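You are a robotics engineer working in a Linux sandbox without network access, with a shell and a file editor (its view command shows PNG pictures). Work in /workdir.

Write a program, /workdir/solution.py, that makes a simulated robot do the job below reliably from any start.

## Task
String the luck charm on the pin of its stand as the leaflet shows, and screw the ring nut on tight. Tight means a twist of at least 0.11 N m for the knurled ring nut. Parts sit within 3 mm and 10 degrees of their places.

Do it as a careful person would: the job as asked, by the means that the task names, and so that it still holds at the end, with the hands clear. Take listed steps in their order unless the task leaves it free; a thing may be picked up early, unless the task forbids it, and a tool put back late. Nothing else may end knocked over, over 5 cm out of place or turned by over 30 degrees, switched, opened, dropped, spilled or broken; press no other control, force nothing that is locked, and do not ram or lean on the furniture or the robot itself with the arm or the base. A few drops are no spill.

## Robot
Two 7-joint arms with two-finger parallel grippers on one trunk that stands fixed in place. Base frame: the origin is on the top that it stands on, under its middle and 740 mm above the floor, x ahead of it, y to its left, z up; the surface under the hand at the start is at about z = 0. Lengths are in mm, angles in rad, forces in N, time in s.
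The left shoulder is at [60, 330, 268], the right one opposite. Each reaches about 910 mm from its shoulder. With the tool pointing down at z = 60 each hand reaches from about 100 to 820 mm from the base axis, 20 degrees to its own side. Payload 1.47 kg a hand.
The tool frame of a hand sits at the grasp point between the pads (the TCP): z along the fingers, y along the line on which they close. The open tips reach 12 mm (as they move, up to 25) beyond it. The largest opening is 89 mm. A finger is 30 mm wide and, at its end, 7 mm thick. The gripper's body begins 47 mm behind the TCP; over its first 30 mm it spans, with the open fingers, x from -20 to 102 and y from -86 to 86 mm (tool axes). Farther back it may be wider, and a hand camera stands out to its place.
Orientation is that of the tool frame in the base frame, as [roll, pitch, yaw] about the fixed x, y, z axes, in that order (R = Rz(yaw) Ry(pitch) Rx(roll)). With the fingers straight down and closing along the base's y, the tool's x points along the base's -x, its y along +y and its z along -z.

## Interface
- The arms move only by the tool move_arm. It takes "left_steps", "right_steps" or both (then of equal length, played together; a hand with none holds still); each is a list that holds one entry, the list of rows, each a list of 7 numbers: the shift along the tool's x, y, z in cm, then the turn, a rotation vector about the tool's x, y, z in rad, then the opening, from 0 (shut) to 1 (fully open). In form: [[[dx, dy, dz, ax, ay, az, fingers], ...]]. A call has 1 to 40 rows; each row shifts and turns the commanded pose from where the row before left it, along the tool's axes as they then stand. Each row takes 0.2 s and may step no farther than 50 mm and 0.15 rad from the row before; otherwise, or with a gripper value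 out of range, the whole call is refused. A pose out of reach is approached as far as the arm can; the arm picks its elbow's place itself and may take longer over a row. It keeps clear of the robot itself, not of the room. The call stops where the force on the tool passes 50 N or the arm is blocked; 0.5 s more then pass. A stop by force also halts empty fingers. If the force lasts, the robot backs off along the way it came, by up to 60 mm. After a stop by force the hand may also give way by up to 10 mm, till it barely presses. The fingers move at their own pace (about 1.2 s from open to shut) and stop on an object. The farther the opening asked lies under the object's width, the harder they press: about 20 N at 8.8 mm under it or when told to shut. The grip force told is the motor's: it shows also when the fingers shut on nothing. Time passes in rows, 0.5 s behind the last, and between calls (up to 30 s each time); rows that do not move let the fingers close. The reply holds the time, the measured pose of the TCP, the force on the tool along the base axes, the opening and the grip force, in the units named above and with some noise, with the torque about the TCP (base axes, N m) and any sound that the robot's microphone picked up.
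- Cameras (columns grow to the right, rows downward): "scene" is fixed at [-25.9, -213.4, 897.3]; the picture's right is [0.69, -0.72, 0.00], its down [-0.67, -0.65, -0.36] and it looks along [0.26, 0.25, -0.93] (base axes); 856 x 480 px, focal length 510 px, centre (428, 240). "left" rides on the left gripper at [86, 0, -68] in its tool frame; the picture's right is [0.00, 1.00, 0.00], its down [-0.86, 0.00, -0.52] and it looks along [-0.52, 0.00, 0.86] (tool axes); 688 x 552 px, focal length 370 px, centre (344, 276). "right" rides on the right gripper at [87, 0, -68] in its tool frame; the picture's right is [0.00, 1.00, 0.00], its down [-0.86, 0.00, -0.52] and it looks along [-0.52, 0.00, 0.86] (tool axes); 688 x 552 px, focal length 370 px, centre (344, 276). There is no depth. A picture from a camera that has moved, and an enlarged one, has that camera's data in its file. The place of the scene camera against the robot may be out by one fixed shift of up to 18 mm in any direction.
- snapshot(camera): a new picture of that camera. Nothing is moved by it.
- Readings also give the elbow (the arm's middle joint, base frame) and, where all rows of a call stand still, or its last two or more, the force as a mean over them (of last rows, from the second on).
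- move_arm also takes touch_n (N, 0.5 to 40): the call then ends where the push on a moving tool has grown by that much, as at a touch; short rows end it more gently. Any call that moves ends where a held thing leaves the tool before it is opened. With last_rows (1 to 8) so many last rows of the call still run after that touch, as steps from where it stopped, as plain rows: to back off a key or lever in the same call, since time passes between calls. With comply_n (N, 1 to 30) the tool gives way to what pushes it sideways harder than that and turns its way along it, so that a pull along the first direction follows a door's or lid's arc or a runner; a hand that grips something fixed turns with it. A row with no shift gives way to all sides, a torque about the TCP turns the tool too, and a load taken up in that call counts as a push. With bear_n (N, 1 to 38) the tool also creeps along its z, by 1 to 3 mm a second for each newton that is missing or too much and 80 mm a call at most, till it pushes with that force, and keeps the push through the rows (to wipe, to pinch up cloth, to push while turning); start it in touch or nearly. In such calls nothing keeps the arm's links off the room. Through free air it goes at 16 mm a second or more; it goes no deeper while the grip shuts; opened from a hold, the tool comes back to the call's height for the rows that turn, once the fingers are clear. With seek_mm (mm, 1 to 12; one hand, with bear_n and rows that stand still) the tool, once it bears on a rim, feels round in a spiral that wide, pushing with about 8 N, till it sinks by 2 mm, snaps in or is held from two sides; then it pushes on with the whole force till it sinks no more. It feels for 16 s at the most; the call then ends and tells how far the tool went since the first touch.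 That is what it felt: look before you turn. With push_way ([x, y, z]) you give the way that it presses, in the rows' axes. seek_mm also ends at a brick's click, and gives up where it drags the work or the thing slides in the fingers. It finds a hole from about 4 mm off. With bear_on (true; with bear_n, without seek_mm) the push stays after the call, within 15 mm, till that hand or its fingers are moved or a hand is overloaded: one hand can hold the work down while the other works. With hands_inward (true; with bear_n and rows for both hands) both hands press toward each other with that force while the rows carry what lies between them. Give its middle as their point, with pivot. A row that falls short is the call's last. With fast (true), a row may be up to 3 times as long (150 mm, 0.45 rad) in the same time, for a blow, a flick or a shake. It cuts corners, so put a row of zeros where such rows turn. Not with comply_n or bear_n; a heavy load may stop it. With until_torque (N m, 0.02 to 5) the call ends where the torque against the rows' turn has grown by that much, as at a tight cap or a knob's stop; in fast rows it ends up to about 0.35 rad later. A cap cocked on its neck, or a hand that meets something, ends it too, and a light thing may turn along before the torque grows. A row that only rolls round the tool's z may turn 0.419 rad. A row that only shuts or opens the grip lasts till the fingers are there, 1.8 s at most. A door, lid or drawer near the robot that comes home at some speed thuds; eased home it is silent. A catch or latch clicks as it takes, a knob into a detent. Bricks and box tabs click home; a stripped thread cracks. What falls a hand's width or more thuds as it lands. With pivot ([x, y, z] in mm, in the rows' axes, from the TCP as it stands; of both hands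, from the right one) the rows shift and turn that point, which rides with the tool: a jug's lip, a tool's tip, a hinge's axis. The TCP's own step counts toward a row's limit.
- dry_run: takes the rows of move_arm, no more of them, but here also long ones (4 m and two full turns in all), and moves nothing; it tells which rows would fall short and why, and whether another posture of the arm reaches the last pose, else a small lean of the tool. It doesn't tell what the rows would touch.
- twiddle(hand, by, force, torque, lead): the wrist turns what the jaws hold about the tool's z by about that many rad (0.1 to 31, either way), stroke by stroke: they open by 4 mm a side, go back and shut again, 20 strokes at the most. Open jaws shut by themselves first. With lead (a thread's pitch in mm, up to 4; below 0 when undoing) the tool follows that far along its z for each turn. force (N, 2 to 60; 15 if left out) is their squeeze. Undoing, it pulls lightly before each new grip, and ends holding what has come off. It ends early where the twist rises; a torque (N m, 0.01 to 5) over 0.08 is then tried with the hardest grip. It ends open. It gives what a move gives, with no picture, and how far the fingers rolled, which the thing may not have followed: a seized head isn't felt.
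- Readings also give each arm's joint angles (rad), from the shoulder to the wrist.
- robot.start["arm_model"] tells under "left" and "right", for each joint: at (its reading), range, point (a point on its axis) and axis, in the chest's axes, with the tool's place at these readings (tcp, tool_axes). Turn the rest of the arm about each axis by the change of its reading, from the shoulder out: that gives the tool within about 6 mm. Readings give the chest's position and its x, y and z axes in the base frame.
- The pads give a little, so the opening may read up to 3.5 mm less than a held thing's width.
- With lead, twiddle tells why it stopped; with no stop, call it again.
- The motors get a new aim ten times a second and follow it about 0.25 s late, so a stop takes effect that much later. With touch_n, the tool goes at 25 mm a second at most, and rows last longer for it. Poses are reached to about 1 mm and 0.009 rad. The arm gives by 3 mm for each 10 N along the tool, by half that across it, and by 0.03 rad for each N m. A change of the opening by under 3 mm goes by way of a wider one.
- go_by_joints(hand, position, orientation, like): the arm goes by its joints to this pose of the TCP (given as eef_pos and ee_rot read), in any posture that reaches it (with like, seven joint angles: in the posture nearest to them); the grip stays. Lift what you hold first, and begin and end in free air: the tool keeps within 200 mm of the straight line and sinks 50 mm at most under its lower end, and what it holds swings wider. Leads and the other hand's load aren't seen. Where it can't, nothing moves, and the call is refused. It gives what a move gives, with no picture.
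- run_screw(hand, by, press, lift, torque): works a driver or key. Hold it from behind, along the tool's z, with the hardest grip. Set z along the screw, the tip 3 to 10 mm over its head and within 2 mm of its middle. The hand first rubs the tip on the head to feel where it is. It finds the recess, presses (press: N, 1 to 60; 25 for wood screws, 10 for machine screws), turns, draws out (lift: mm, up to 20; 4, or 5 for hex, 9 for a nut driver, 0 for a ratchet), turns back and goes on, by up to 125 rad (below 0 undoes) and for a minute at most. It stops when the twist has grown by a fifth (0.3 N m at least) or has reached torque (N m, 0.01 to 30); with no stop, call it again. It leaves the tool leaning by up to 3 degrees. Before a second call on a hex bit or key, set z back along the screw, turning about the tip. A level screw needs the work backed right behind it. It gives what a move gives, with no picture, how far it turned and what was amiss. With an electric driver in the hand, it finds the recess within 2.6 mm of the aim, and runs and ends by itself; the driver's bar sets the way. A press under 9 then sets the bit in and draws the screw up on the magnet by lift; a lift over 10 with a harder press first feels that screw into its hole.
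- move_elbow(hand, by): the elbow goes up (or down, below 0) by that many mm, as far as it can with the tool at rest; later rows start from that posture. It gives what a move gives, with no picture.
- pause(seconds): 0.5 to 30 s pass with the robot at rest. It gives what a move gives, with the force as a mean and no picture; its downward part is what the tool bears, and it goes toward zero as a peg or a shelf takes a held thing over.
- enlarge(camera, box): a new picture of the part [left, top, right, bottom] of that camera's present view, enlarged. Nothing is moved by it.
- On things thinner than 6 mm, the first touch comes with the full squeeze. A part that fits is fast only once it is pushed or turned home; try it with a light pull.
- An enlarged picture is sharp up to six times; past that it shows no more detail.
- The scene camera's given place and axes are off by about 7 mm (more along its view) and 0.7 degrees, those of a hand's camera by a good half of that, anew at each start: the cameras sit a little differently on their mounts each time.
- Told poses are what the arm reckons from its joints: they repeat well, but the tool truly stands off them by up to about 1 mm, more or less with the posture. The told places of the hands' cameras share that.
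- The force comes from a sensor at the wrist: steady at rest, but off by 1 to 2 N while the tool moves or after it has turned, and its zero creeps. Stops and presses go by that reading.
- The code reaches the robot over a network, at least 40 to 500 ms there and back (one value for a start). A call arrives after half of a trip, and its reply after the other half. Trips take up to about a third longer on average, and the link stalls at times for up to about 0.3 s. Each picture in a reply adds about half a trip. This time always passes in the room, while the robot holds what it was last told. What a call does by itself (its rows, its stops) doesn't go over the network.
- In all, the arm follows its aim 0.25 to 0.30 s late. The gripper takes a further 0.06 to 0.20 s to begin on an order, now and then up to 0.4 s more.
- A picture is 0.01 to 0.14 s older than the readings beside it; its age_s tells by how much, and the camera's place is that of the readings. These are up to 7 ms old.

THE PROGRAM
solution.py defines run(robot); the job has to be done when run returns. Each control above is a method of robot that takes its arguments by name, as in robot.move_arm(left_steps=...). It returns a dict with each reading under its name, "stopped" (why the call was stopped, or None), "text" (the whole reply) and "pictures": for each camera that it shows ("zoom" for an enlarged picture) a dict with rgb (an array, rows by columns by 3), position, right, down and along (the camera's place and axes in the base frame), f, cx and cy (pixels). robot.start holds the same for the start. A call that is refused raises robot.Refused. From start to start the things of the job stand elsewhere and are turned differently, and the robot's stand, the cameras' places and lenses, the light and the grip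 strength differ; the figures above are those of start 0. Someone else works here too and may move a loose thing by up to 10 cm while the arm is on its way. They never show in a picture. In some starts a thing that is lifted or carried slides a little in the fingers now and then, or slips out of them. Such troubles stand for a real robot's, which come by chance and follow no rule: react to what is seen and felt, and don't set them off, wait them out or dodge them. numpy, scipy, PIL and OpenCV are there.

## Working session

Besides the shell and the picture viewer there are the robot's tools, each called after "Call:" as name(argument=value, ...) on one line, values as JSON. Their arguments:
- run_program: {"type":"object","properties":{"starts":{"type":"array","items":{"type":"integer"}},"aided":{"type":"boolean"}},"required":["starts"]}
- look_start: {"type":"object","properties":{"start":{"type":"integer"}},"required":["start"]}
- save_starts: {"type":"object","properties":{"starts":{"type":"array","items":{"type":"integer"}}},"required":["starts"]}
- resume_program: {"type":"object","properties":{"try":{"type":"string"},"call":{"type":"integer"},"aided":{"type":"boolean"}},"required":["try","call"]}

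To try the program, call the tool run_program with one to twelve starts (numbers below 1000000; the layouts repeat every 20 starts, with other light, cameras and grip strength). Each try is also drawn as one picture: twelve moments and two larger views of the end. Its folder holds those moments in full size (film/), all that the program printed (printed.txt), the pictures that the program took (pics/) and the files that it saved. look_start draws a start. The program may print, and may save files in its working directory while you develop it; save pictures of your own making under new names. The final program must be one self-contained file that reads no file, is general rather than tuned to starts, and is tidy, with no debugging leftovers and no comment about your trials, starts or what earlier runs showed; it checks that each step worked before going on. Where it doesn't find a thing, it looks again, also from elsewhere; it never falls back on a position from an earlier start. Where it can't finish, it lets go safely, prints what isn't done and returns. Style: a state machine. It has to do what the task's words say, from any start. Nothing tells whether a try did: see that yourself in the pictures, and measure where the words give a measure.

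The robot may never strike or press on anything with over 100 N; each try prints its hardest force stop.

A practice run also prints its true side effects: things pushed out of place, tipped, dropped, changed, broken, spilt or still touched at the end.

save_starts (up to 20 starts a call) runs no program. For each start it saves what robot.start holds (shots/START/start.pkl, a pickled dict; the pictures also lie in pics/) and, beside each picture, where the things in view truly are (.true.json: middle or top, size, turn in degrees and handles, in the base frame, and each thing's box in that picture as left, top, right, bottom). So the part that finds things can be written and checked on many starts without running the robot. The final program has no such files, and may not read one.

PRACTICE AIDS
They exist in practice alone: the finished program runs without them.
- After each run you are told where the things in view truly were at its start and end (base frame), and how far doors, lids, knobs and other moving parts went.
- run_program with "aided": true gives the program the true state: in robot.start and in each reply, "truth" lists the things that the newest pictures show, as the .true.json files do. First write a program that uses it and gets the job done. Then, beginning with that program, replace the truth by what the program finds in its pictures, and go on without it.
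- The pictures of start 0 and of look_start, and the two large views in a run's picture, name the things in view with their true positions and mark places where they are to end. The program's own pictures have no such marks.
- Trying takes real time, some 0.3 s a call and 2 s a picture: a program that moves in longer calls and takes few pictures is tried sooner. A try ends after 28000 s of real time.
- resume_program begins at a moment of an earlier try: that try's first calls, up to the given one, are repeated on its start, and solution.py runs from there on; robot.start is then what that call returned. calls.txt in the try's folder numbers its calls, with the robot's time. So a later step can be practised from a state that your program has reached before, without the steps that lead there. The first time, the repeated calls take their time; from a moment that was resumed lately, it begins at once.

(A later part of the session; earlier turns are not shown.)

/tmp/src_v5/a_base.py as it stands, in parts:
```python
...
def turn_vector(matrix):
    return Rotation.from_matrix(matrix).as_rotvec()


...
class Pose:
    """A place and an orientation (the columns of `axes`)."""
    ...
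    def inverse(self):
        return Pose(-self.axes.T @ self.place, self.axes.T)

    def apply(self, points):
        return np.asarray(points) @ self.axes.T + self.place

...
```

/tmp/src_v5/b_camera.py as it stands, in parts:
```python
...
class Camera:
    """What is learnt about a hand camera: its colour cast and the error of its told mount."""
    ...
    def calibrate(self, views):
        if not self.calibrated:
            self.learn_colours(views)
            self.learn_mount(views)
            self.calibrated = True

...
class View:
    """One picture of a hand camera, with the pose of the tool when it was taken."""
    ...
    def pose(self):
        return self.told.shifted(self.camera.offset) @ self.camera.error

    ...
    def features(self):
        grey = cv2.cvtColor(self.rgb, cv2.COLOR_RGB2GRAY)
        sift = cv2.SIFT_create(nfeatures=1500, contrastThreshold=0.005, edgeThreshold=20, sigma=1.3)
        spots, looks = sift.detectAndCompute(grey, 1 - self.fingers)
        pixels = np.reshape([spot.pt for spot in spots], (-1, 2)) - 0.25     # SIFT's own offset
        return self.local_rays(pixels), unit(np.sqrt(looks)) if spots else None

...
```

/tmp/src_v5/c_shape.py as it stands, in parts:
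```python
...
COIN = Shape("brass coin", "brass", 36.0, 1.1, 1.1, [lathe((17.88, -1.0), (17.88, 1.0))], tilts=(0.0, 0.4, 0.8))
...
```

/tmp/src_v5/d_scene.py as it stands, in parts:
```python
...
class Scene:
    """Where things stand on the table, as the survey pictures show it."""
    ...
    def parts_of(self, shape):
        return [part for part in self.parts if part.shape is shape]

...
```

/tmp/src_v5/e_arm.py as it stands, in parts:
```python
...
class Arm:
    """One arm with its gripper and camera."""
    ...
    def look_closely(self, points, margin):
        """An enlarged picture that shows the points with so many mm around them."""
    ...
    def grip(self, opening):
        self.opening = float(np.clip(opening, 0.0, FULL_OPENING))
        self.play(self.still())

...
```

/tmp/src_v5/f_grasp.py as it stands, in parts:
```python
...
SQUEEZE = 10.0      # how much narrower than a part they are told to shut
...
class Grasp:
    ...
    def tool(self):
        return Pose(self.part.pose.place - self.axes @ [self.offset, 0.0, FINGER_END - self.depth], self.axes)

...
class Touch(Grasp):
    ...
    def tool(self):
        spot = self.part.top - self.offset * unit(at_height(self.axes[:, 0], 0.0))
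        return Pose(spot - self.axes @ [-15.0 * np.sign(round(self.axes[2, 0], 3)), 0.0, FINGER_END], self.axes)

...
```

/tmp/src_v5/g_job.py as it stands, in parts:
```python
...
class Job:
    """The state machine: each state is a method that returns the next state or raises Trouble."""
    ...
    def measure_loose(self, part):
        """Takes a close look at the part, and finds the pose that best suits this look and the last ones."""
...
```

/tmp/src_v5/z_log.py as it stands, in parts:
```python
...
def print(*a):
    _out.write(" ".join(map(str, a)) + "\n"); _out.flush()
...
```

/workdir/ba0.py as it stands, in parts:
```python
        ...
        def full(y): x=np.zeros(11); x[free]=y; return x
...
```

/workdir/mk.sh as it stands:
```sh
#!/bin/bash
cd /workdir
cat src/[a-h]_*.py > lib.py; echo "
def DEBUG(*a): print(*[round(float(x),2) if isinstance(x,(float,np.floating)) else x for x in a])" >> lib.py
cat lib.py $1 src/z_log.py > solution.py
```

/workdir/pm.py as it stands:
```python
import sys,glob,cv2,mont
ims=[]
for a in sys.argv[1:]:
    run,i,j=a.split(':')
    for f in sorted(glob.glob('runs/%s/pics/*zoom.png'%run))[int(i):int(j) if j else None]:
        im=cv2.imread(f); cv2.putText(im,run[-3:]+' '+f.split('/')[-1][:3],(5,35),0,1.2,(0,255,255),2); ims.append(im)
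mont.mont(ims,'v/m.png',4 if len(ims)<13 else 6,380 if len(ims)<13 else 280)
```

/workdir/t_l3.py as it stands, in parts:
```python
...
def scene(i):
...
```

View /workdir/v/m.png

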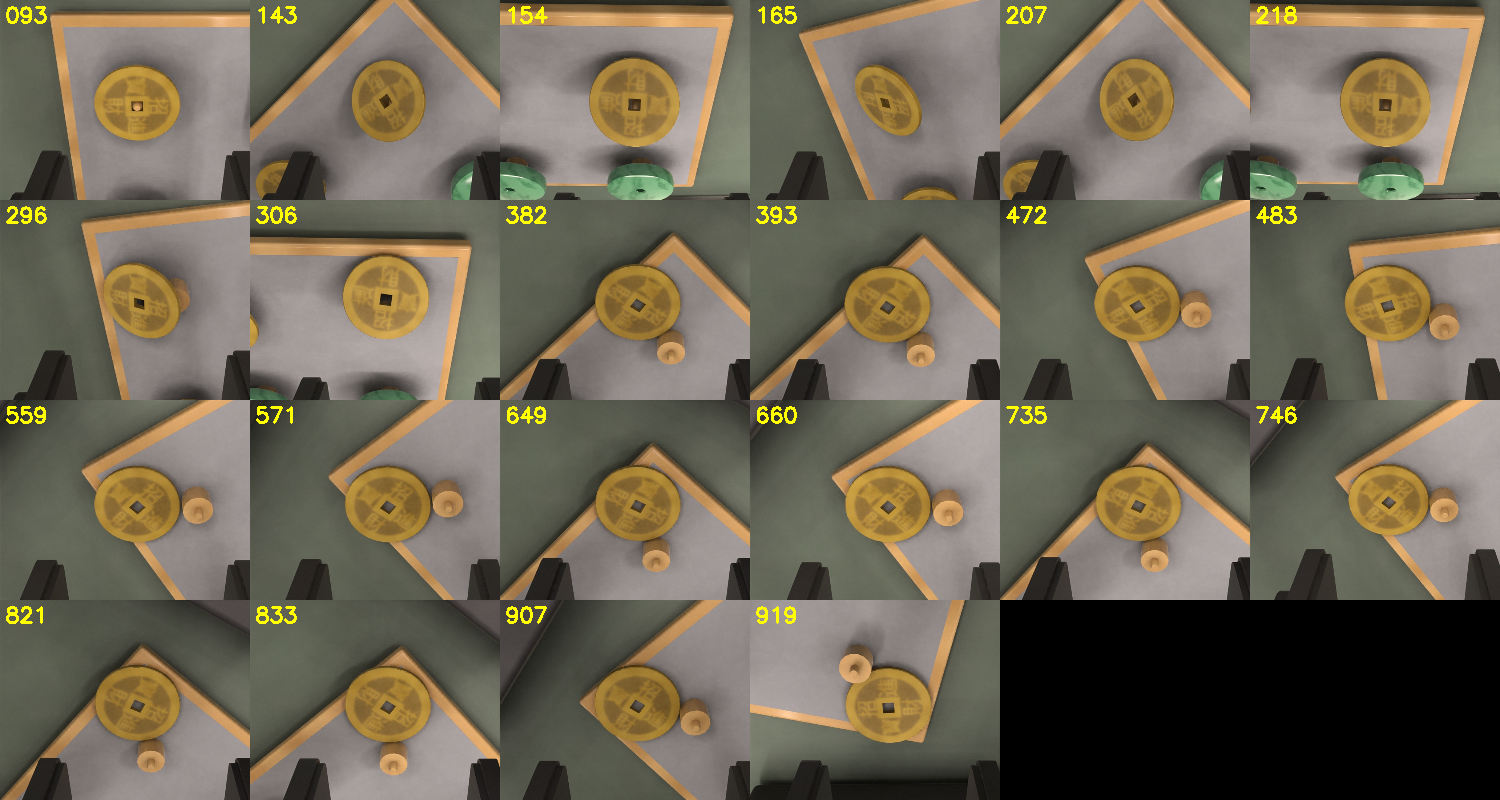

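```bash
cd /workdir && sed -n 74,84p runs/044_start5022/calls.txt | tr '\n' ';'; cat > src/x_lift.py <<'E'

def run(robot):
    robot.start = dict(robot.start, pictures={h: robot.snapshot(camera=h)['pictures'][h] for h in ('left', 'right')})
    arm = Arm(robot, "right")
    arm.opening = arm.width
    def look():
        arm.look_closely(arm.tool.apply([0, 0, 20.0]), 30.0)
        for t in robot.T['large brass coin']:
            print({k: v for k, v in t.items() if k in ('centre', 'tilt')}, arm.tool.inverse().apply(t['centre']), arm.tool.place, arm.tool.axis, arm.force)
    look()
    arm.grip(COIN.width - SQUEEZE)
    look()
E
./mk.sh src/x_lift.py
```

```text
74 118.5 s enlarge;75 124.2 s move_arm;76 124.4 s enlarge;77 125.1 s dry_run;78 126.2 s move_arm;79 128.6 s move_arm;80 130.8 s move_arm;81 132.4 s move_arm;82 135.1 s pause;83 137.3 s move_arm;84 137.4 s dry_run;
```

Call:
resume_program(try="044_start5022", call=80, aided=true)

```text
start 5022: the program ran to its end; ended at 134 s after 5 calls; force stops 0; side effects: ch coin is still touched; picture: runs/045_start5022/film.png
truly, at the start (base frame, mm): stringing stand middle [283.0, 37.0, 106.0], turned -74.0 degrees; rosewood bead middle [371.0, 311.0, 17.0], turned -154.0 degrees; large brass coin middle [335.0, -100.0, 19.0], turned -90.0 degrees; jade disc middle [405.0, -100.0, 23.0], turned -90.0 degrees; lacquer bead middle [382.0, 264.0, 21.0], turned -97.0 degrees; jade disc middle [405.0, -175.0, 23.0], turned -90.0 degrees; large brass coin middle [335.0, -175.0, 19.0], turned -90.0 degrees; porcelain bead middle [358.0, 218.0, 17.0], turned -173.0 degrees; knurled ring nut middle [451.0, -316.0, 19.0], turned 81.0 degrees; luck charm leaflet middle [565.0, 109.0, 133.0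], turned -87.0 degrees; amber bead middle [398.0, 188.0, 18.0], turned -81.0 degrees; coin board middle [370.0, -165.0, 11.0], turned -90.0 degrees; bead board middle [353.0, 247.0, 4.0], turned -81.0 degrees; onyx bead middle [308.0, 306.0, 17.0], turned -81.0 degrees
truly, at the end (base frame, mm): stringing stand middle [283.0, 37.0, 106.0], turned -74.0 degrees; rosewood bead middle [283.0, 37.0, 127.0], turned 165.0 degrees; large brass coin middle [335.0, -100.0, 25.0], turned -91.0 degrees; jade disc middle [408.0, -101.0, 23.0], turned -91.0 degrees; lacquer bead middle [382.0, 264.0, 21.0], turned -97.0 degrees; jade disc middle [407.0, -175.0, 23.0], turned -91.0 degrees; large brass coin middle [337.0, -175.0, 19.0], turned -91.0 degrees; porcelain bead middle [358.0, 218.0, 17.0], turned -173.0 degrees; coin board middle [372.0, -165.0, 11.0], turned -91.0 degrees; amber bead middle [398.0, 188.0, 18.0], turned -81.0 degrees; luck charm leaflet middle [565.0, 109.0, 133.0], turned -87.0 degrees; bead board middle [353.0, 247.0, 4.0], turned -81.0 degrees; onyx bead middle [308.0, 306.0, 17.0], turned -81.0 degrees; red t-shirt middle [249.0, 807.0, 43.0], its own corners (two of the hem, then the upper outer ends) [[168.0, 819.0, 7.0], [257.0, 834.0, 6.0], [268.0, 707.0, 6.0], [195.0, 883.0, 7.0]], the middle of its top edge [337.0, 747.0, 7.0], 16% lying open; bamboo washing basket middle [150.0, 800.0, 38.0], turned -90.0 degrees
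```

```bash
cd /workdir && cut -c1-220 runs/045_start5022/out.txt; python3 pm.py 045_start5022:0:2
```

```text
   #1 snapshot {'camera': 'left'} 
   #2 snapshot {'camera': 'right'} 
   #3 enlarge {'camera': 'right'} 
{'centre': [332.0, -100.0, 22.0], 'tilt': 34} [  6.34 -13.71  16.5 ] [ 345.6 -106.3   38.6] [ 0.01 -0.   -1.  ] [ 0.   0.  -0.1]
{'centre': [335.0, -175.0, 19.0], 'tilt': 0} [-68.66 -10.74  19.67] [ 345.6 -106.3   38.6] [ 0.01 -0.   -1.  ] [ 0.   0.  -0.1]
   #4 133s move_arm r 1  [343.7, -105.7, 40.4] F [-5.9, -0.4, 7.1] T 0.04 w 27.7 2.8 [ 0.3  0.   0.4  2.6 -0.   0.5 -0.9] 
   #5 enlarge {'camera': 'right'} 
{'centre': [335.0, -100.0, 25.0], 'tilt': 64} [ 5.75 -8.66 15.41] [ 343.7 -105.7   40.4] [-0. -0. -1.] [-5.9 -0.4  7.1]
{'centre': [337.0, -175.0, 19.0], 'tilt': 0} [-69.26  -7.05  21.4 ] [ 343.7 -105.7   40.4] [-0. -0. -1.] [-5.9 -0.4  7.1]
real time 133 cpu 1
```

View /workdir/v/m.png

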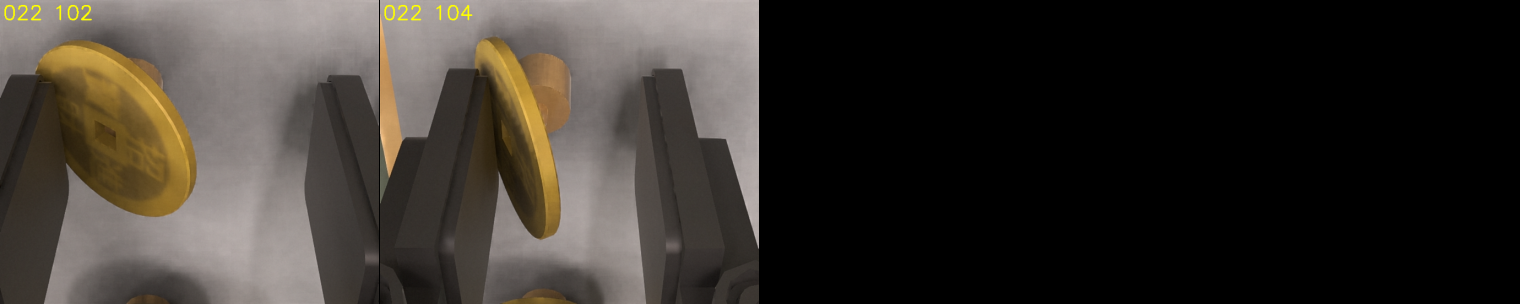

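```bash
cd /workdir && sed -n '/^def best_fit/,$p;/^def judge/,/^def best_fit/p' src/c_shape.py | head -60; sed -n '/^    def weight/,/^def best_fit/p' src/c_shape.py | tail -n +4; cat > tidy.py <<'E'
import glob,json,cv2,numpy as np,lg,lib
def pic(f):
    d=json.load(open(f[:-4]+'.json')); d['rgb']=cv2.imread(f)[...,::-1].copy(); return d
def load(run,devrun):
    """arms and views of a tidy run; devrun: a resumed dev run of the same start"""
    L=lg.load(devrun); st=dict(L[0][2],pictures={h:lg.pic(L[i][2]['pictures'][h]) for i,h in((1,'left'),(2,'right'))})
    class R: start=st; Refused=KeyError
    job=lib.Job(R); A={a.name:a for a in job.arms}
    cam=lambda p: lib.Pose(np.array(p['position'],float),np.transpose([p['right'],p['down'],p['along']]))
    M={h:cam(st['pictures'][h]).inverse()@A[h].tool for h in A}
    def view(n,h=None,width=46.9):
        f=glob.glob(f'runs/{run}/pics/{n:03d}_*.png')[0]; h=h or f[:-4].split('_')[-1]; p=pic(f)
        return lib.View(p,A[h].camera,cam(p)@M[h],width)
    N=sorted((int(f.split('/')[-1].split('_')[0]),f[:-4].split('_')[-1]) for f in glob.glob(f'runs/{run}/pics/*.png'))
    def survey(after,width=88.7,count=12):
        V=[view(n,width=width) for n,h in N if n>after and h in A][:count] if 0 else [view(n,width=width) for n,h in [x for x in N if x[0]>after and x[1] in A][:count]]
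        for a in job.arms: a.camera.calibrate([v for v in V if v.camera is a.camera])
        return V
    return job,view,survey
E
cat > t_5022.py <<'E'
import tidy,lib,numpy as np
job,view,survey=tidy.load('044_start5022','045_start5022')
D=lib.DEBUG; lib.DEBUG=lambda *a:None
job.scene=lib.Scene(survey(0),job.wanted+(lib.AMBER,lib.ONYX),[])
lib.DEBUG=D
part=min(job.scene.parts_of(lib.COIN),key=lambda p:abs(p.pose.place[1]+100)); print(part.pose.place)
for n in (90,93):
    v=view(n,'right'); job.arm.look_closely=lambda *a:v
    job.measure_loose(part); print('->',part.pose.place,part.pose.axis,'tool',v.tool.place)
E
python3 t_5022.py
```

```text
def best_fit(shape, guesses, view, radius, leeway, frame=np.eye(3), nudges=()):
    """Seeks the shape about each of the guesses, and fits the likeliest, also after each of the nudges."""
    found = sorted((search(shape, guess, view, radius) for guess in guesses), key=Match.weight, reverse=True)
    matches = []
    for start in [match.pose for match in found[:3]] + [found[0].pose @ nudge for nudge in nudges]:
        pose, share = fit(shape, start, view, leeway, frame)
        there = search(shape, pose, view, 0.0)
        matches.append(Match(pose, np.sqrt(share * there.sure), there.length))
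    return max(matches, key=Match.weight)



def search(shape, guess, view, radius):
    """Slides the shape across the view to where its outline has its colour inside and another outside.
    The match is as sure as that contrast is high."""
    scale, step = view.scale(guess.place), min(0.7, shape.width / 13)
    points, normals = shape.outline(guess, view, shape.width / 14)
    steps = np.arange(-radius, radius + 0.1, step) * scale
    shifts = np.stack(np.meshgrid(steps, steps), -1).reshape(-1, 1, 2)
    inner, outer = (view.project(points) + shifts + side * 1.1 * step * scale * normals for side in (-1, 1))
    jump = np.linalg.norm(sample(view.tone, inner) - sample(view.tone, outer, np.nan), axis=2)
    like = view.likeness(shape.paint)
    contrast = np.nan_to_num(sample(like, inner) * (jump + 1.0 - sample(like, outer)) / (jump + 1.5)).mean(1)
    best = np.argmax(contrast)
    place = view.on_plane(view.project(guess.place) + shifts[best, 0], guess.place, view.pose.axis)
    return Match(Pose(place, guess.axes), contrast[best], len(points))


def resting_attitudes(shape, tilt):
    """Orientations in which the shape may rest with its hole that far from upright."""
    spins = np.linspace(0.0, np.pi, 6 if shape is NUT else 1, endpoint=False)
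    headings = np.linspace(0.0, 2 * np.pi, 1 + round(15 * np.sin(tilt)), endpoint=False)
    return [turn(heading * UP) @ turn([0.0, tilt, 0.0]) @ turn(spin * UP) for heading, spin in product(headings, spins)]


def best_fit(shape, guesses, view, radius, leeway, frame=np.eye(3), nudges=()):
[ 336.  -100.    19.1]
seen [ 342.81 -101.38   23.18] [ 0. -0.  1.] 0.87 5.76
seen [ 342.92 -100.71   23.7 ] [0.07 0.59 0.8 ] 0.9 5.88
seen [ 342.03 -100.36   18.53] [-0.07  0.73  0.68] 0.52 3.38
seen [ 342.81 -101.38   23.18] [ 0. -0.  1.] 0.87 5.76
seen [ 342.81 -101.38   23.18] [ 0. -0.  1.] 0.87 5.76
-> [ 342.56 -102.6    19.1 ] [ 0. -0.  1.] tool [ 335.98 -100.82  196.58]
seen [ 347.36 -104.62   23.09] [ 0. -0.  1.] 0.74 4.78
seen [ 346.6  -105.49   19.53] [ 0.2  -0.14  0.97] 0.56 3.54
seen [ 347.67 -103.01   23.05] [0.12 0.87 0.48] 0.81 5.2
seen [ 347.4  -104.48   23.27] [ 0. -0.  1.] 0.75 4.84
seen [ 347.36 -104.62   23.09] [ 0. -0.  1.] 0.74 4.78
-> [ 346.94 -106.81   19.1 ] [ 0. -0.  1.] tool [ 340.47 -102.99   87.09]
```

```bash
cd /workdir && sed -n '/^class Camera/,/^class View/p;/^def common/,/^class/p;/^def match/,/^class/p' src/b_camera.py; grep -n "^def \|^class " src/b_camera.py
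```

```text
class Camera:
    """What is learnt about a hand camera: its colour cast and the error of its told mount."""

    def __init__(self):
        self.calibrated = False
        self.balance = np.ones(3)
        self.error = Pose(np.zeros(3), np.eye(3))
        self.offset = np.zeros(3)       # between its told places and those of the tool

    def calibrate(self, views):
        if not self.calibrated:
            self.learn_colours(views)
            self.learn_mount(views)
            self.calibrated = True

    def learn_colours(self, views):
        """The mat fills most of a survey picture and is its greenest large area."""
        pixels = np.concatenate([view.rgb[:300:4, ::4].reshape(-1, 3) for view in views]) + 1.0
        green = pixels[:, 1] / np.sqrt(pixels[:, 0] * pixels[:, 2])
        low, high = np.percentile(green, [10, 80])
        mat = pixels[abs(green - high) < 0.5 * (high - low)]
        self.balance = TABLE_TINT / np.median(mat / mat[:, 1:2], axis=0)

    def learn_mount(self, views):
        """Finds the mount for which the rays of matching picture features meet."""
        matcher = cv2.BFMatcher()
        pairs = []
        for a, b in combinations(views, 2):
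            if min(len(a.features[0]), len(b.features[0])) < 8:
                continue
            if np.linalg.norm(a.told.place - b.told.place) < 15.0:
                continue
            good = [(best.queryIdx, best.trainIdx)
                    for best, second in matcher.knnMatch(a.features[1], b.features[1], 2)
                    if best.distance < 0.7 * second.distance]
            if good:
                in_a, in_b = np.transpose(good)
                pairs.append((a, b, a.features[0][in_a], b.features[0][in_b]))
        if not pairs:
            raise Trouble("the pictures of a hand camera have nothing in common")

        def misses(x):
            error, found = Pose(x[:3], turn(x[3:])), []
            for a, b, rays_a, rays_b in pairs:
                pose_a, pose_b = a.told @ error, b.told @ error
                rays_b = rays_b @ pose_b.axes.T
                plane_a = np.cross(pose_b.place - pose_a.place, rays_a @ pose_a.axes.T)
                plane_b = np.cross(pose_b.place - pose_a.place, rays_b)
                found.append(a.f * (plane_a * rays_b).sum(1) / np.sqrt((plane_a ** 2 + plane_b ** 2).sum(1)))
            return np.concatenate(found)

        x = np.zeros(6)
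        for pixels in (4.0, 1.0, 0.4):
            x = least_squares(misses, x, loss="cauchy", f_scale=pixels, x_scale=[1.0] * 3 + [0.003] * 3).x
        if np.sum(abs(misses(x)) < 0.5) < 80 or np.linalg.norm(x[:3]) > 30.0:
            raise Trouble("a hand camera could not be calibrated")
        self.error = Pose(x[:3], turn(x[3:]))
        self.offset = np.linalg.lstsq(np.vstack([np.hstack([view.tool.axes, np.eye(3)]) for view in views]),
                                      np.concatenate([view.tool.place - view.told.place for view in views]),
                                      rcond=None)[0][3:]


class View:
17:class Camera:
79:class View:
184:def sample(image, pixels, outside=0.0):
```

```bash
cd /workdir && sed -n '/^class View/,/def project/p;/def features/,/^$/p' src/b_camera.py | head -48; cat > t_cal3.py <<'E'
import glob,json,sys,pickle,numpy as np,lib,tidy,cv2
from multiprocessing import Pool
from itertools import combinations
cv2.setNumThreads(1)
MOUNT=lib.Pose(np.array([86.,0,-68]),np.transpose([[0,1,0],[-.856,0,-.517],[-.517,0,.856]])).inverse()
def one(a):
    run,h=a
    F=[f for f in sorted(glob.glob(f'{run}/pics/0*_{h}.png')) if '/000_' not in f][:6]
    if len(F)<6: return None
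    C=lib.Camera(); V=[]
    for f in F:
        p=tidy.pic(f); c=lib.Pose(np.array(p['position'],float),np.transpose([p['right'],p['down'],p['along']]))
        V.append(lib.View(p,C,c@MOUNT,88.7))
    try: C.calibrate(V); e=np.r_[C.error.place,lib.turn_vector(C.error.axes)]
    except lib.Trouble: e=np.full(6,np.nan)
    P=[]
    for (i,a),(j,b) in combinations(enumerate(V),2):
        if min(len(a.features[0]),len(b.features[0]))<8: continue
        g=[(m.queryIdx,m.trainIdx) for m,s in cv2.BFMatcher().knnMatch(a.features[1],b.features[1],2) if m.distance<.7*s.distance]
        if g: ia,ib=np.transpose(g); P.append((i,j,a.features[0][ia],b.features[0][ib]))
    return run[5:],h,e,[(v.told.place,v.told.axes) for v in V],V[0].f,P
runs=[r for r in sorted(glob.glob('runs/0[234]*')) if r[5:8] in('021','025','026','028','029','036','039','042','043','044')]
with Pool(8) as p: R=[r for r in p.map(one,[(r,h) for r in runs for h in('left','right')]) if r]
pickle.dump(R,open('v/cal.pkl','wb'))
E=np.array([r[2] for r in R]); np.set_printoptions(precision=3)
print(len(R),'nan',np.isnan(E[:,0]).sum(),'mean',np.nanmedian(E,0),'mad',1.48*np.nanmedian(abs(E-np.nanmedian(E,0)),0))
for r in sorted(R,key=lambda r:-np.nan_to_num(np.linalg.norm(r[2][:3]),nan=99))[:8]: print(r[0],r[1],r[2],sum(len(p[2]) for p in r[5]))
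E
OMP_NUM_THREADS=1 timeout 560 python3 t_cal3.py
```

```text
class View:
    """One picture of a hand camera, with the pose of the tool when it was taken."""

    def __init__(self, picture, camera, tool, opening):
        self.rgb = np.asarray(picture["rgb"], np.uint8)
        self.camera = camera
        axes = np.column_stack([picture["right"], picture["down"], picture["along"]])
        self.told = Pose(np.array(picture["position"], float), turn(turn_vector(axes)))
        self.tool = tool
        self.opening = opening
        self.f = float(picture["f"])
        self.centre = np.array([picture["cx"], picture["cy"]], float) - 0.5

    @property
    def pose(self):
        return self.told.shifted(self.camera.offset) @ self.camera.error

    def project(self, points):
    def features(self):
        grey = cv2.cvtColor(self.rgb, cv2.COLOR_RGB2GRAY)
        sift = cv2.SIFT_create(nfeatures=1500, contrastThreshold=0.005, edgeThreshold=20, sigma=1.3)
        spots, looks = sift.detectAndCompute(grey, 1 - self.fingers)
        pixels = np.reshape([spot.pt for spot in spots], (-1, 2)) - 0.25     # SIFT's own offset
        return self.local_rays(pixels), unit(np.sqrt(looks)) if spots else None

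156 nan 0 mean [ 0.388  0.401  0.114  0.    -0.     0.   ] mad [2.346 2.382 4.777 0.005 0.004 0.004]
044_start5022 right [20.444 13.683  4.599  0.03  -0.049 -0.006] 753
036_start233 left [ 2.528  0.658 13.417  0.008 -0.005 -0.009] 601
025_start117 left [  1.494  -4.706 -12.676   0.003   0.005  -0.002] 690
043_start328 left [ -3.26   -2.981 -10.79    0.002  -0.003   0.01 ] 786
042_start309 left [ 1.528  4.801  9.68  -0.001  0.005 -0.001] 838
044_start20007 right [ 0.405  0.895 10.654 -0.011 -0.    -0.011] 1135
039_start301 left [ -0.225  -0.144 -10.208   0.003  -0.007   0.005] 760
028_start201 right [ 4.999 -1.516  8.656  0.     0.001 -0.002] 808
```

```bash
cd /workdir && wc -l src/*.py && cat src/b_camera.py
```

```text
   107 src/a_base.py
   191 src/b_camera.py
   193 src/c_shape.py
   237 src/d_scene.py
   289 src/e_arm.py
   173 src/f_grasp.py
   486 src/g_job.py
    30 src/x_cap.py
    20 src/x_data.py
    45 src/x_drop.py
    28 src/x_flat.py
    34 src/x_ghost.py
    12 src/x_last.py
    12 src/x_lift.py
    69 src/x_nut.py
    29 src/x_replay.py
    17 src/x_shelf.py
    37 src/x_torque.py
    42 src/z_log.py
  2051 total

# ---------------------------------------------------------------------------------------- cameras

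TABLE_TINT = np.array([0.87, 1.0, 0.92])    # the green mat, where white paper is neutral

# Hue (degrees: from, to) and least saturation of each material.
PAINTS = {
    "rosewood": (13.0, 33.0, 0.30),
    "lacquer": (-15.0, 13.0, 0.40),
    "porcelain": (200.0, 245.0, 0.25),
    "jade": (115.0, 165.0, 0.25),
    "brass": (34.0, 68.0, 0.35),
}
GREYS = {"slate": 1.15, "onyx": 0.8}        # the lightest that each gets, as a multiple of the mat


class Camera:
    """What is learnt about a hand camera: its colour cast and the error of its told mount."""

    def __init__(self):
        self.calibrated = False
        self.balance = np.ones(3)
        self.error = Pose(np.zeros(3), np.eye(3))
        self.offset = np.zeros(3)       # between its told places and those of the tool

    def calibrate(self, views):
        if not self.calibrated:
            self.learn_colours(views)
            self.learn_mount(views)
            self.calibrated = True

    def learn_colours(self, views):
        """The mat fills most of a survey picture and is its greenest large area."""
        pixels = np.concatenate([view.rgb[:300:4, ::4].reshape(-1, 3) for view in views]) + 1.0
        green = pixels[:, 1] / np.sqrt(pixels[:, 0] * pixels[:, 2])
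        low, high = np.percentile(green, [10, 80])
        mat = pixels[abs(green - high) < 0.5 * (high - low)]
        self.balance = TABLE_TINT / np.median(mat / mat[:, 1:2], axis=0)

    def learn_mount(self, views):
        """Finds the mount for which the rays of matching picture features meet."""
        matcher = cv2.BFMatcher()
        pairs = []
        for a, b in combinations(views, 2):
            if min(len(a.features[0]), len(b.features[0])) < 8:
                continue
            if np.linalg.norm(a.told.place - b.told.place) < 15.0:
                continue
            good = [(best.queryIdx, best.trainIdx)
                    for best, second in matcher.knnMatch(a.features[1], b.features[1], 2)
                    if best.distance < 0.7 * second.distance]
            if good:
                in_a, in_b = np.transpose(good)
                pairs.append((a, b, a.features[0][in_a], b.features[0][in_b]))
        if not pairs:
            raise Trouble("the pictures of a hand camera have nothing in common")

        def misses(x):
            error, found = Pose(x[:3], turn(x[3:])), []
            for a, b, rays_a, rays_b in pairs:
                pose_a, pose_b = a.told @ error, b.told @ error
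                rays_b = rays_b @ pose_b.axes.T
                plane_a = np.cross(pose_b.place - pose_a.place, rays_a @ pose_a.axes.T)
                plane_b = np.cross(pose_b.place - pose_a.place, rays_b)
                found.append(a.f * (plane_a * rays_b).sum(1) / np.sqrt((plane_a ** 2 + plane_b ** 2).sum(1)))
            return np.concatenate(found)

        x = np.zeros(6)
        for pixels in (4.0, 1.0, 0.4):
            x = least_squares(misses, x, loss="cauchy", f_scale=pixels, x_scale=[1.0] * 3 + [0.003] * 3).x
        if np.sum(abs(misses(x)) < 0.5) < 80 or np.linalg.norm(x[:3]) > 30.0:
            raise Trouble("a hand camera could not be calibrated")
        self.error = Pose(x[:3], turn(x[3:]))
        self.offset = np.linalg.lstsq(np.vstack([np.hstack([view.tool.axes, np.eye(3)]) for view in views]),
                                      np.concatenate([view.tool.place - view.told.place for view in views]),
                                      rcond=None)[0][3:]


class View:
    """One picture of a hand camera, with the pose of the tool when it was taken."""

    def __init__(self, picture, camera, tool, opening):
        self.rgb = np.asarray(picture["rgb"], np.uint8)
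        self.camera = camera
        axes = np.column_stack([picture["right"], picture["down"], picture["along"]])
        self.told = Pose(np.array(picture["position"], float), turn(turn_vector(axes)))
        self.tool = tool
        self.opening = opening
        self.f = float(picture["f"])
        self.centre = np.array([picture["cx"], picture["cy"]], float) - 0.5

    @property
    def pose(self):
        return self.told.shifted(self.camera.offset) @ self.camera.error

    def project(self, points):
        local = self.pose.inverse().apply(points)
        return self.centre + self.f * local[..., :2] / np.maximum(local[..., 2:], 1.0)

    def local_rays(self, pixels):
        flat = (np.asarray(pixels, float) - self.centre) / self.f
        return unit(np.concatenate([flat, np.ones(flat.shape[:-1] + (1,))], -1))

    def on_plane(self, pixels, point, normal=UP):
        pose = self.pose
        rays = self.local_rays(pixels) @ pose.axes.T
        return pose.place + rays * np.asarray((point - pose.place) @ normal / (rays @ normal))[..., None]

    def scale(self, point):
        """Pixels to the mm at that point."""
        return self.f / max(self.pose.inverse().apply(point)[2], 1.0)

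    def sample(self, image, points, outside=0.0):
        """The values of an image of this view at points in the room."""
        return sample(image, self.project(points), outside)

    def cover(self, solids):
        """A mask of the pixels that the convex solids (each a cloud of points) take up."""
        mask = np.zeros(self.rgb.shape[:2], np.uint8)
        for solid in solids:
            corners = np.clip(self.project(solid), -8000, 8000).round().astype(np.int32)
            cv2.fillConvexPoly(mask, cv2.convexHull(corners), 1)
        return mask

    @cached_property
    def fingers(self):
        """A generous mask of the hand's own fingers."""
        inner = self.opening / 2 - 3.0
        solids = [self.tool.apply(list(product((-17, 17), side * np.array([inner, inner + thick]), (-50, end))))
                  for side in (-1, 1) for thick, end in ((17, 27), (40, -18))]
        return self.cover(solids)

    @cached_property
    def features(self):
        grey = cv2.cvtColor(self.rgb, cv2.COLOR_RGB2GRAY)
        sift = cv2.SIFT_create(nfeatures=1500, contrastThreshold=0.005, edgeThreshold=20, sigma=1.3)
        spots, looks = sift.detectAndCompute(grey, 1 - self.fingers)
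        pixels = np.reshape([spot.pt for spot in spots], (-1, 2)) - 0.25     # SIFT's own offset
        return self.local_rays(pixels), unit(np.sqrt(looks)) if spots else None

    @property
    @lru_cache(maxsize=2)
    def colour(self):
        return cv2.GaussianBlur((self.rgb * self.camera.balance).astype(np.float32), (0, 0), 0.8)

    @property
    @lru_cache(maxsize=2)
    def hsv(self):
        hsv = cv2.cvtColor(self.colour, cv2.COLOR_RGB2HSV)
        hsv[..., 0] = (hsv[..., 0] + 60.0) % 360.0 - 60.0
        return hsv

    @property
    @lru_cache(maxsize=2)
    def tone(self):
        return np.sqrt(self.colour)

    @property
    @lru_cache(maxsize=2)
    def darkness(self):
        return -np.log(self.colour.mean(2) + 5.0)

    @cached_property
    def mat_value(self):
        """How light the mat is, which tells the exposure."""
        mat = self.likeness("mat") > 0.5
        return np.median(self.hsv[..., 2][mat] if mat.any() else self.hsv[..., 2])

    @lru_cache(maxsize=3)
    def likeness(self, paint):
        """For each pixel, from 0 to 1: how much it looks like that material."""
        hue, saturation, value = np.moveaxis(self.hsv, -1, 0)
        if paint in PAINTS:
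            first, last, least = PAINTS[paint]
            return (ramp(hue, first - 3, first + 3) * ramp(hue, last + 3, last - 3)
                    * ramp(saturation, least - 0.07, least + 0.07) * ramp(saturation * value, 4.0, 9.0))
        if paint in GREYS:
            return ((1 - self.likeness("mat")) * ramp(saturation, 0.3, 0.2)
                    * ramp(value / self.mat_value / GREYS[paint], 1.1, 0.9))
        red, green, blue = np.moveaxis(cv2.blur(self.colour, (3, 3)) + 1.0, -1, 0)
        return ramp(green / np.sqrt(red * blue), 1.04, 1.08) * ramp(saturation, 0.28, 0.22)


def sample(image, pixels, outside=0.0):
    """Interpolated values of an image at an array of (column, row)."""
    grid = np.asarray(pixels, np.float32)
    grid = grid.reshape(-1, grid.shape[-2] if grid.ndim > 1 else 1, 2)
    values = cv2.remap(image, grid, None, cv2.INTER_LINEAR, borderMode=cv2.BORDER_CONSTANT,
                       borderValue=(outside,) * 3)
    return values.reshape(np.shape(pixels)[:-1] + image.shape[2:])
```

```bash
cd /workdir && cat t_cal3.py && cat mk.sh mkfinal.sh && cat src/a_base.py
```

```text
import glob,json,sys,pickle,numpy as np,lib,tidy,cv2
from multiprocessing import Pool
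from itertools import combinations
cv2.setNumThreads(1)
MOUNT=lib.Pose(np.array([86.,0,-68]),np.transpose([[0,1,0],[-.856,0,-.517],[-.517,0,.856]])).inverse()
def one(a):
    run,h=a
    F=[f for f in sorted(glob.glob(f'{run}/pics/0*_{h}.png')) if '/000_' not in f][:6]
    if len(F)<6: return None
    C=lib.Camera(); V=[]
    for f in F:
        p=tidy.pic(f); c=lib.Pose(np.array(p['position'],float),np.transpose([p['right'],p['down'],p['along']]))
        V.append(lib.View(p,C,c@MOUNT,88.7))
    try: C.calibrate(V); e=np.r_[C.error.place,lib.turn_vector(C.error.axes)]
    except lib.Trouble: e=np.full(6,np.nan)
    P=[]
    for (i,a),(j,b) in combinations(enumerate(V),2):
        if min(len(a.features[0]),len(b.features[0]))<8: continue
        g=[(m.queryIdx,m.trainIdx) for m,s in cv2.BFMatcher().knnMatch(a.features[1],b.features[1],2) if m.distance<.7*s.distance]
        if g: ia,ib=np.transpose(g); P.append((i,j,a.features[0][ia],b.features[0][ib]))
    return run[5:],h,e,[(v.told.place,v.told.axes) for v in V],V[0].f,P
runs=[r for r in sorted(glob.glob('runs/0[234]*')) if r[5:8] in('021','025','026','028','029','036','039','042','043','044')]
with Pool(8) as p: R=[r for r in p.map(one,[(r,h) for r in runs for h in('left','right')]) if r]
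pickle.dump(R,open('v/cal.pkl','wb'))
E=np.array([r[2] for r in R]); np.set_printoptions(precision=3)
print(len(R),'nan',np.isnan(E[:,0]).sum(),'mean',np.nanmedian(E,0),'mad',1.48*np.nanmedian(abs(E-np.nanmedian(E,0)),0))
for r in sorted(R,key=lambda r:-np.nan_to_num(np.linalg.norm(r[2][:3]),nan=99))[:8]: print(r[0],r[1],r[2],sum(len(p[2]) for p in r[5]))
#!/bin/bash
cd /workdir
cat src/[a-h]_*.py > lib.py; echo "
def DEBUG(*a): print(*[round(float(x),2) if isinstance(x,(float,np.floating)) else x for x in a])" >> lib.py
cat lib.py $1 src/z_log.py > solution.py
#!/bin/bash
cd /workdir
cat src/[a-h]_*.py | grep -v -e DEBUG -e 'robot\.tag' > solution.py
python3 -m py_compile solution.py; awk 'length>120{print FILENAME": "FNR": "length}' solution.py
python3 -m pyflakes solution.py 2>/dev/null; wc -l solution.py
"""String the luck charm on the pin of its stand and screw the ring nut on tight.

The job is a state machine (class Job).  Both hand cameras survey the table and calibrate their own
mounts from the overlap of their pictures.  Each part is then measured from near by, picked up,
measured again in the fingers together with the tip of the pin, and lowered over the pin with a force
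guard.  Lengths are in mm, angles in rad, places in the base frame unless a name says otherwise.
"""
import heapq
from contextlib import suppress
from dataclasses import dataclass
from enum import Enum, auto
from functools import cached_property, lru_cache
from itertools import combinations, product

import cv2
import numpy as np
from scipy.optimize import least_squares
from scipy.spatial.transform import Rotation

# --------------------------------------------------------------------------------------- geometry

UP = np.array([0.0, 0.0, 1.0])
FINGERS_DOWN = np.diag([-1.0, 1.0, -1.0])


def unit(vector):
    return vector / np.linalg.norm(vector, axis=-1, keepdims=True)


def turn(rotation_vector):
    return Rotation.from_rotvec(rotation_vector).as_matrix()


def turn_vector(matrix):
    return Rotation.from_matrix(matrix).as_rotvec()


def angle_between(a, b):
    return np.arctan2(np.linalg.norm(np.cross(a, b)), a @ b)


def swing(a, b):
    """The shortest rotation that takes the direction a to the direction b."""
    axis = np.cross(a, b)
    return turn(axis * angle_between(a, b) / max(np.linalg.norm(axis), 1e-12))


def tool_axes(yaw, pitch=0.0):
    """Fingers down, the camera looking toward `yaw`; a pitch above zero raises the camera."""
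    return turn(yaw * UP) @ FINGERS_DOWN @ turn([0.0, pitch, 0.0])


def yaw_of(axes):
    """The yaw of a tool orientation, as tool_axes takes it."""
    return np.arctan2(-axes[0, 1], axes[1, 1])


def at_height(point, z):
    return np.array([point[0], point[1], z], float)


def level_distance(a, b):
    return np.hypot(a[0] - b[0], a[1] - b[1])


def meeting_point(origins, targets):
    """Where the rays from the origins through the targets come nearest to each other, and by how much they miss it."""
    across = [np.eye(3) - np.outer(ray, ray) for ray in unit(np.subtract(targets, origins))]
    point = np.linalg.solve(sum(across), sum(a @ origin for a, origin in zip(across, origins)))
    return point, max(np.linalg.norm(a @ (point - origin)) for a, origin in zip(across, origins))


def ramp(value, zero, one):
    return np.clip((value - zero) / (one - zero), 0.0, 1.0)


@dataclass
class Pose:
    """A place and an orientation (the columns of `axes`)."""
    place: np.ndarray
    axes: np.ndarray

    def __matmul__(self, other):
        return Pose(self.place + self.axes @ other.place, self.axes @ other.axes)

    def inverse(self):
        return Pose(-self.axes.T @ self.place, self.axes.T)

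    def apply(self, points):
        return np.asarray(points) @ self.axes.T + self.place

    def shifted(self, by):
        return Pose(self.place + by, self.axes)

    def toward(self, other, share):
        """The pose so far on the straight way to the other."""
        spin = turn_vector(self.axes.T @ other.axes)
        return Pose(self.place + share * (other.place - self.place), self.axes @ turn(share * spin))

    @property
    def axis(self):
        return self.axes[:, 2]


class Trouble(Exception):
    """A step that has not worked."""
```

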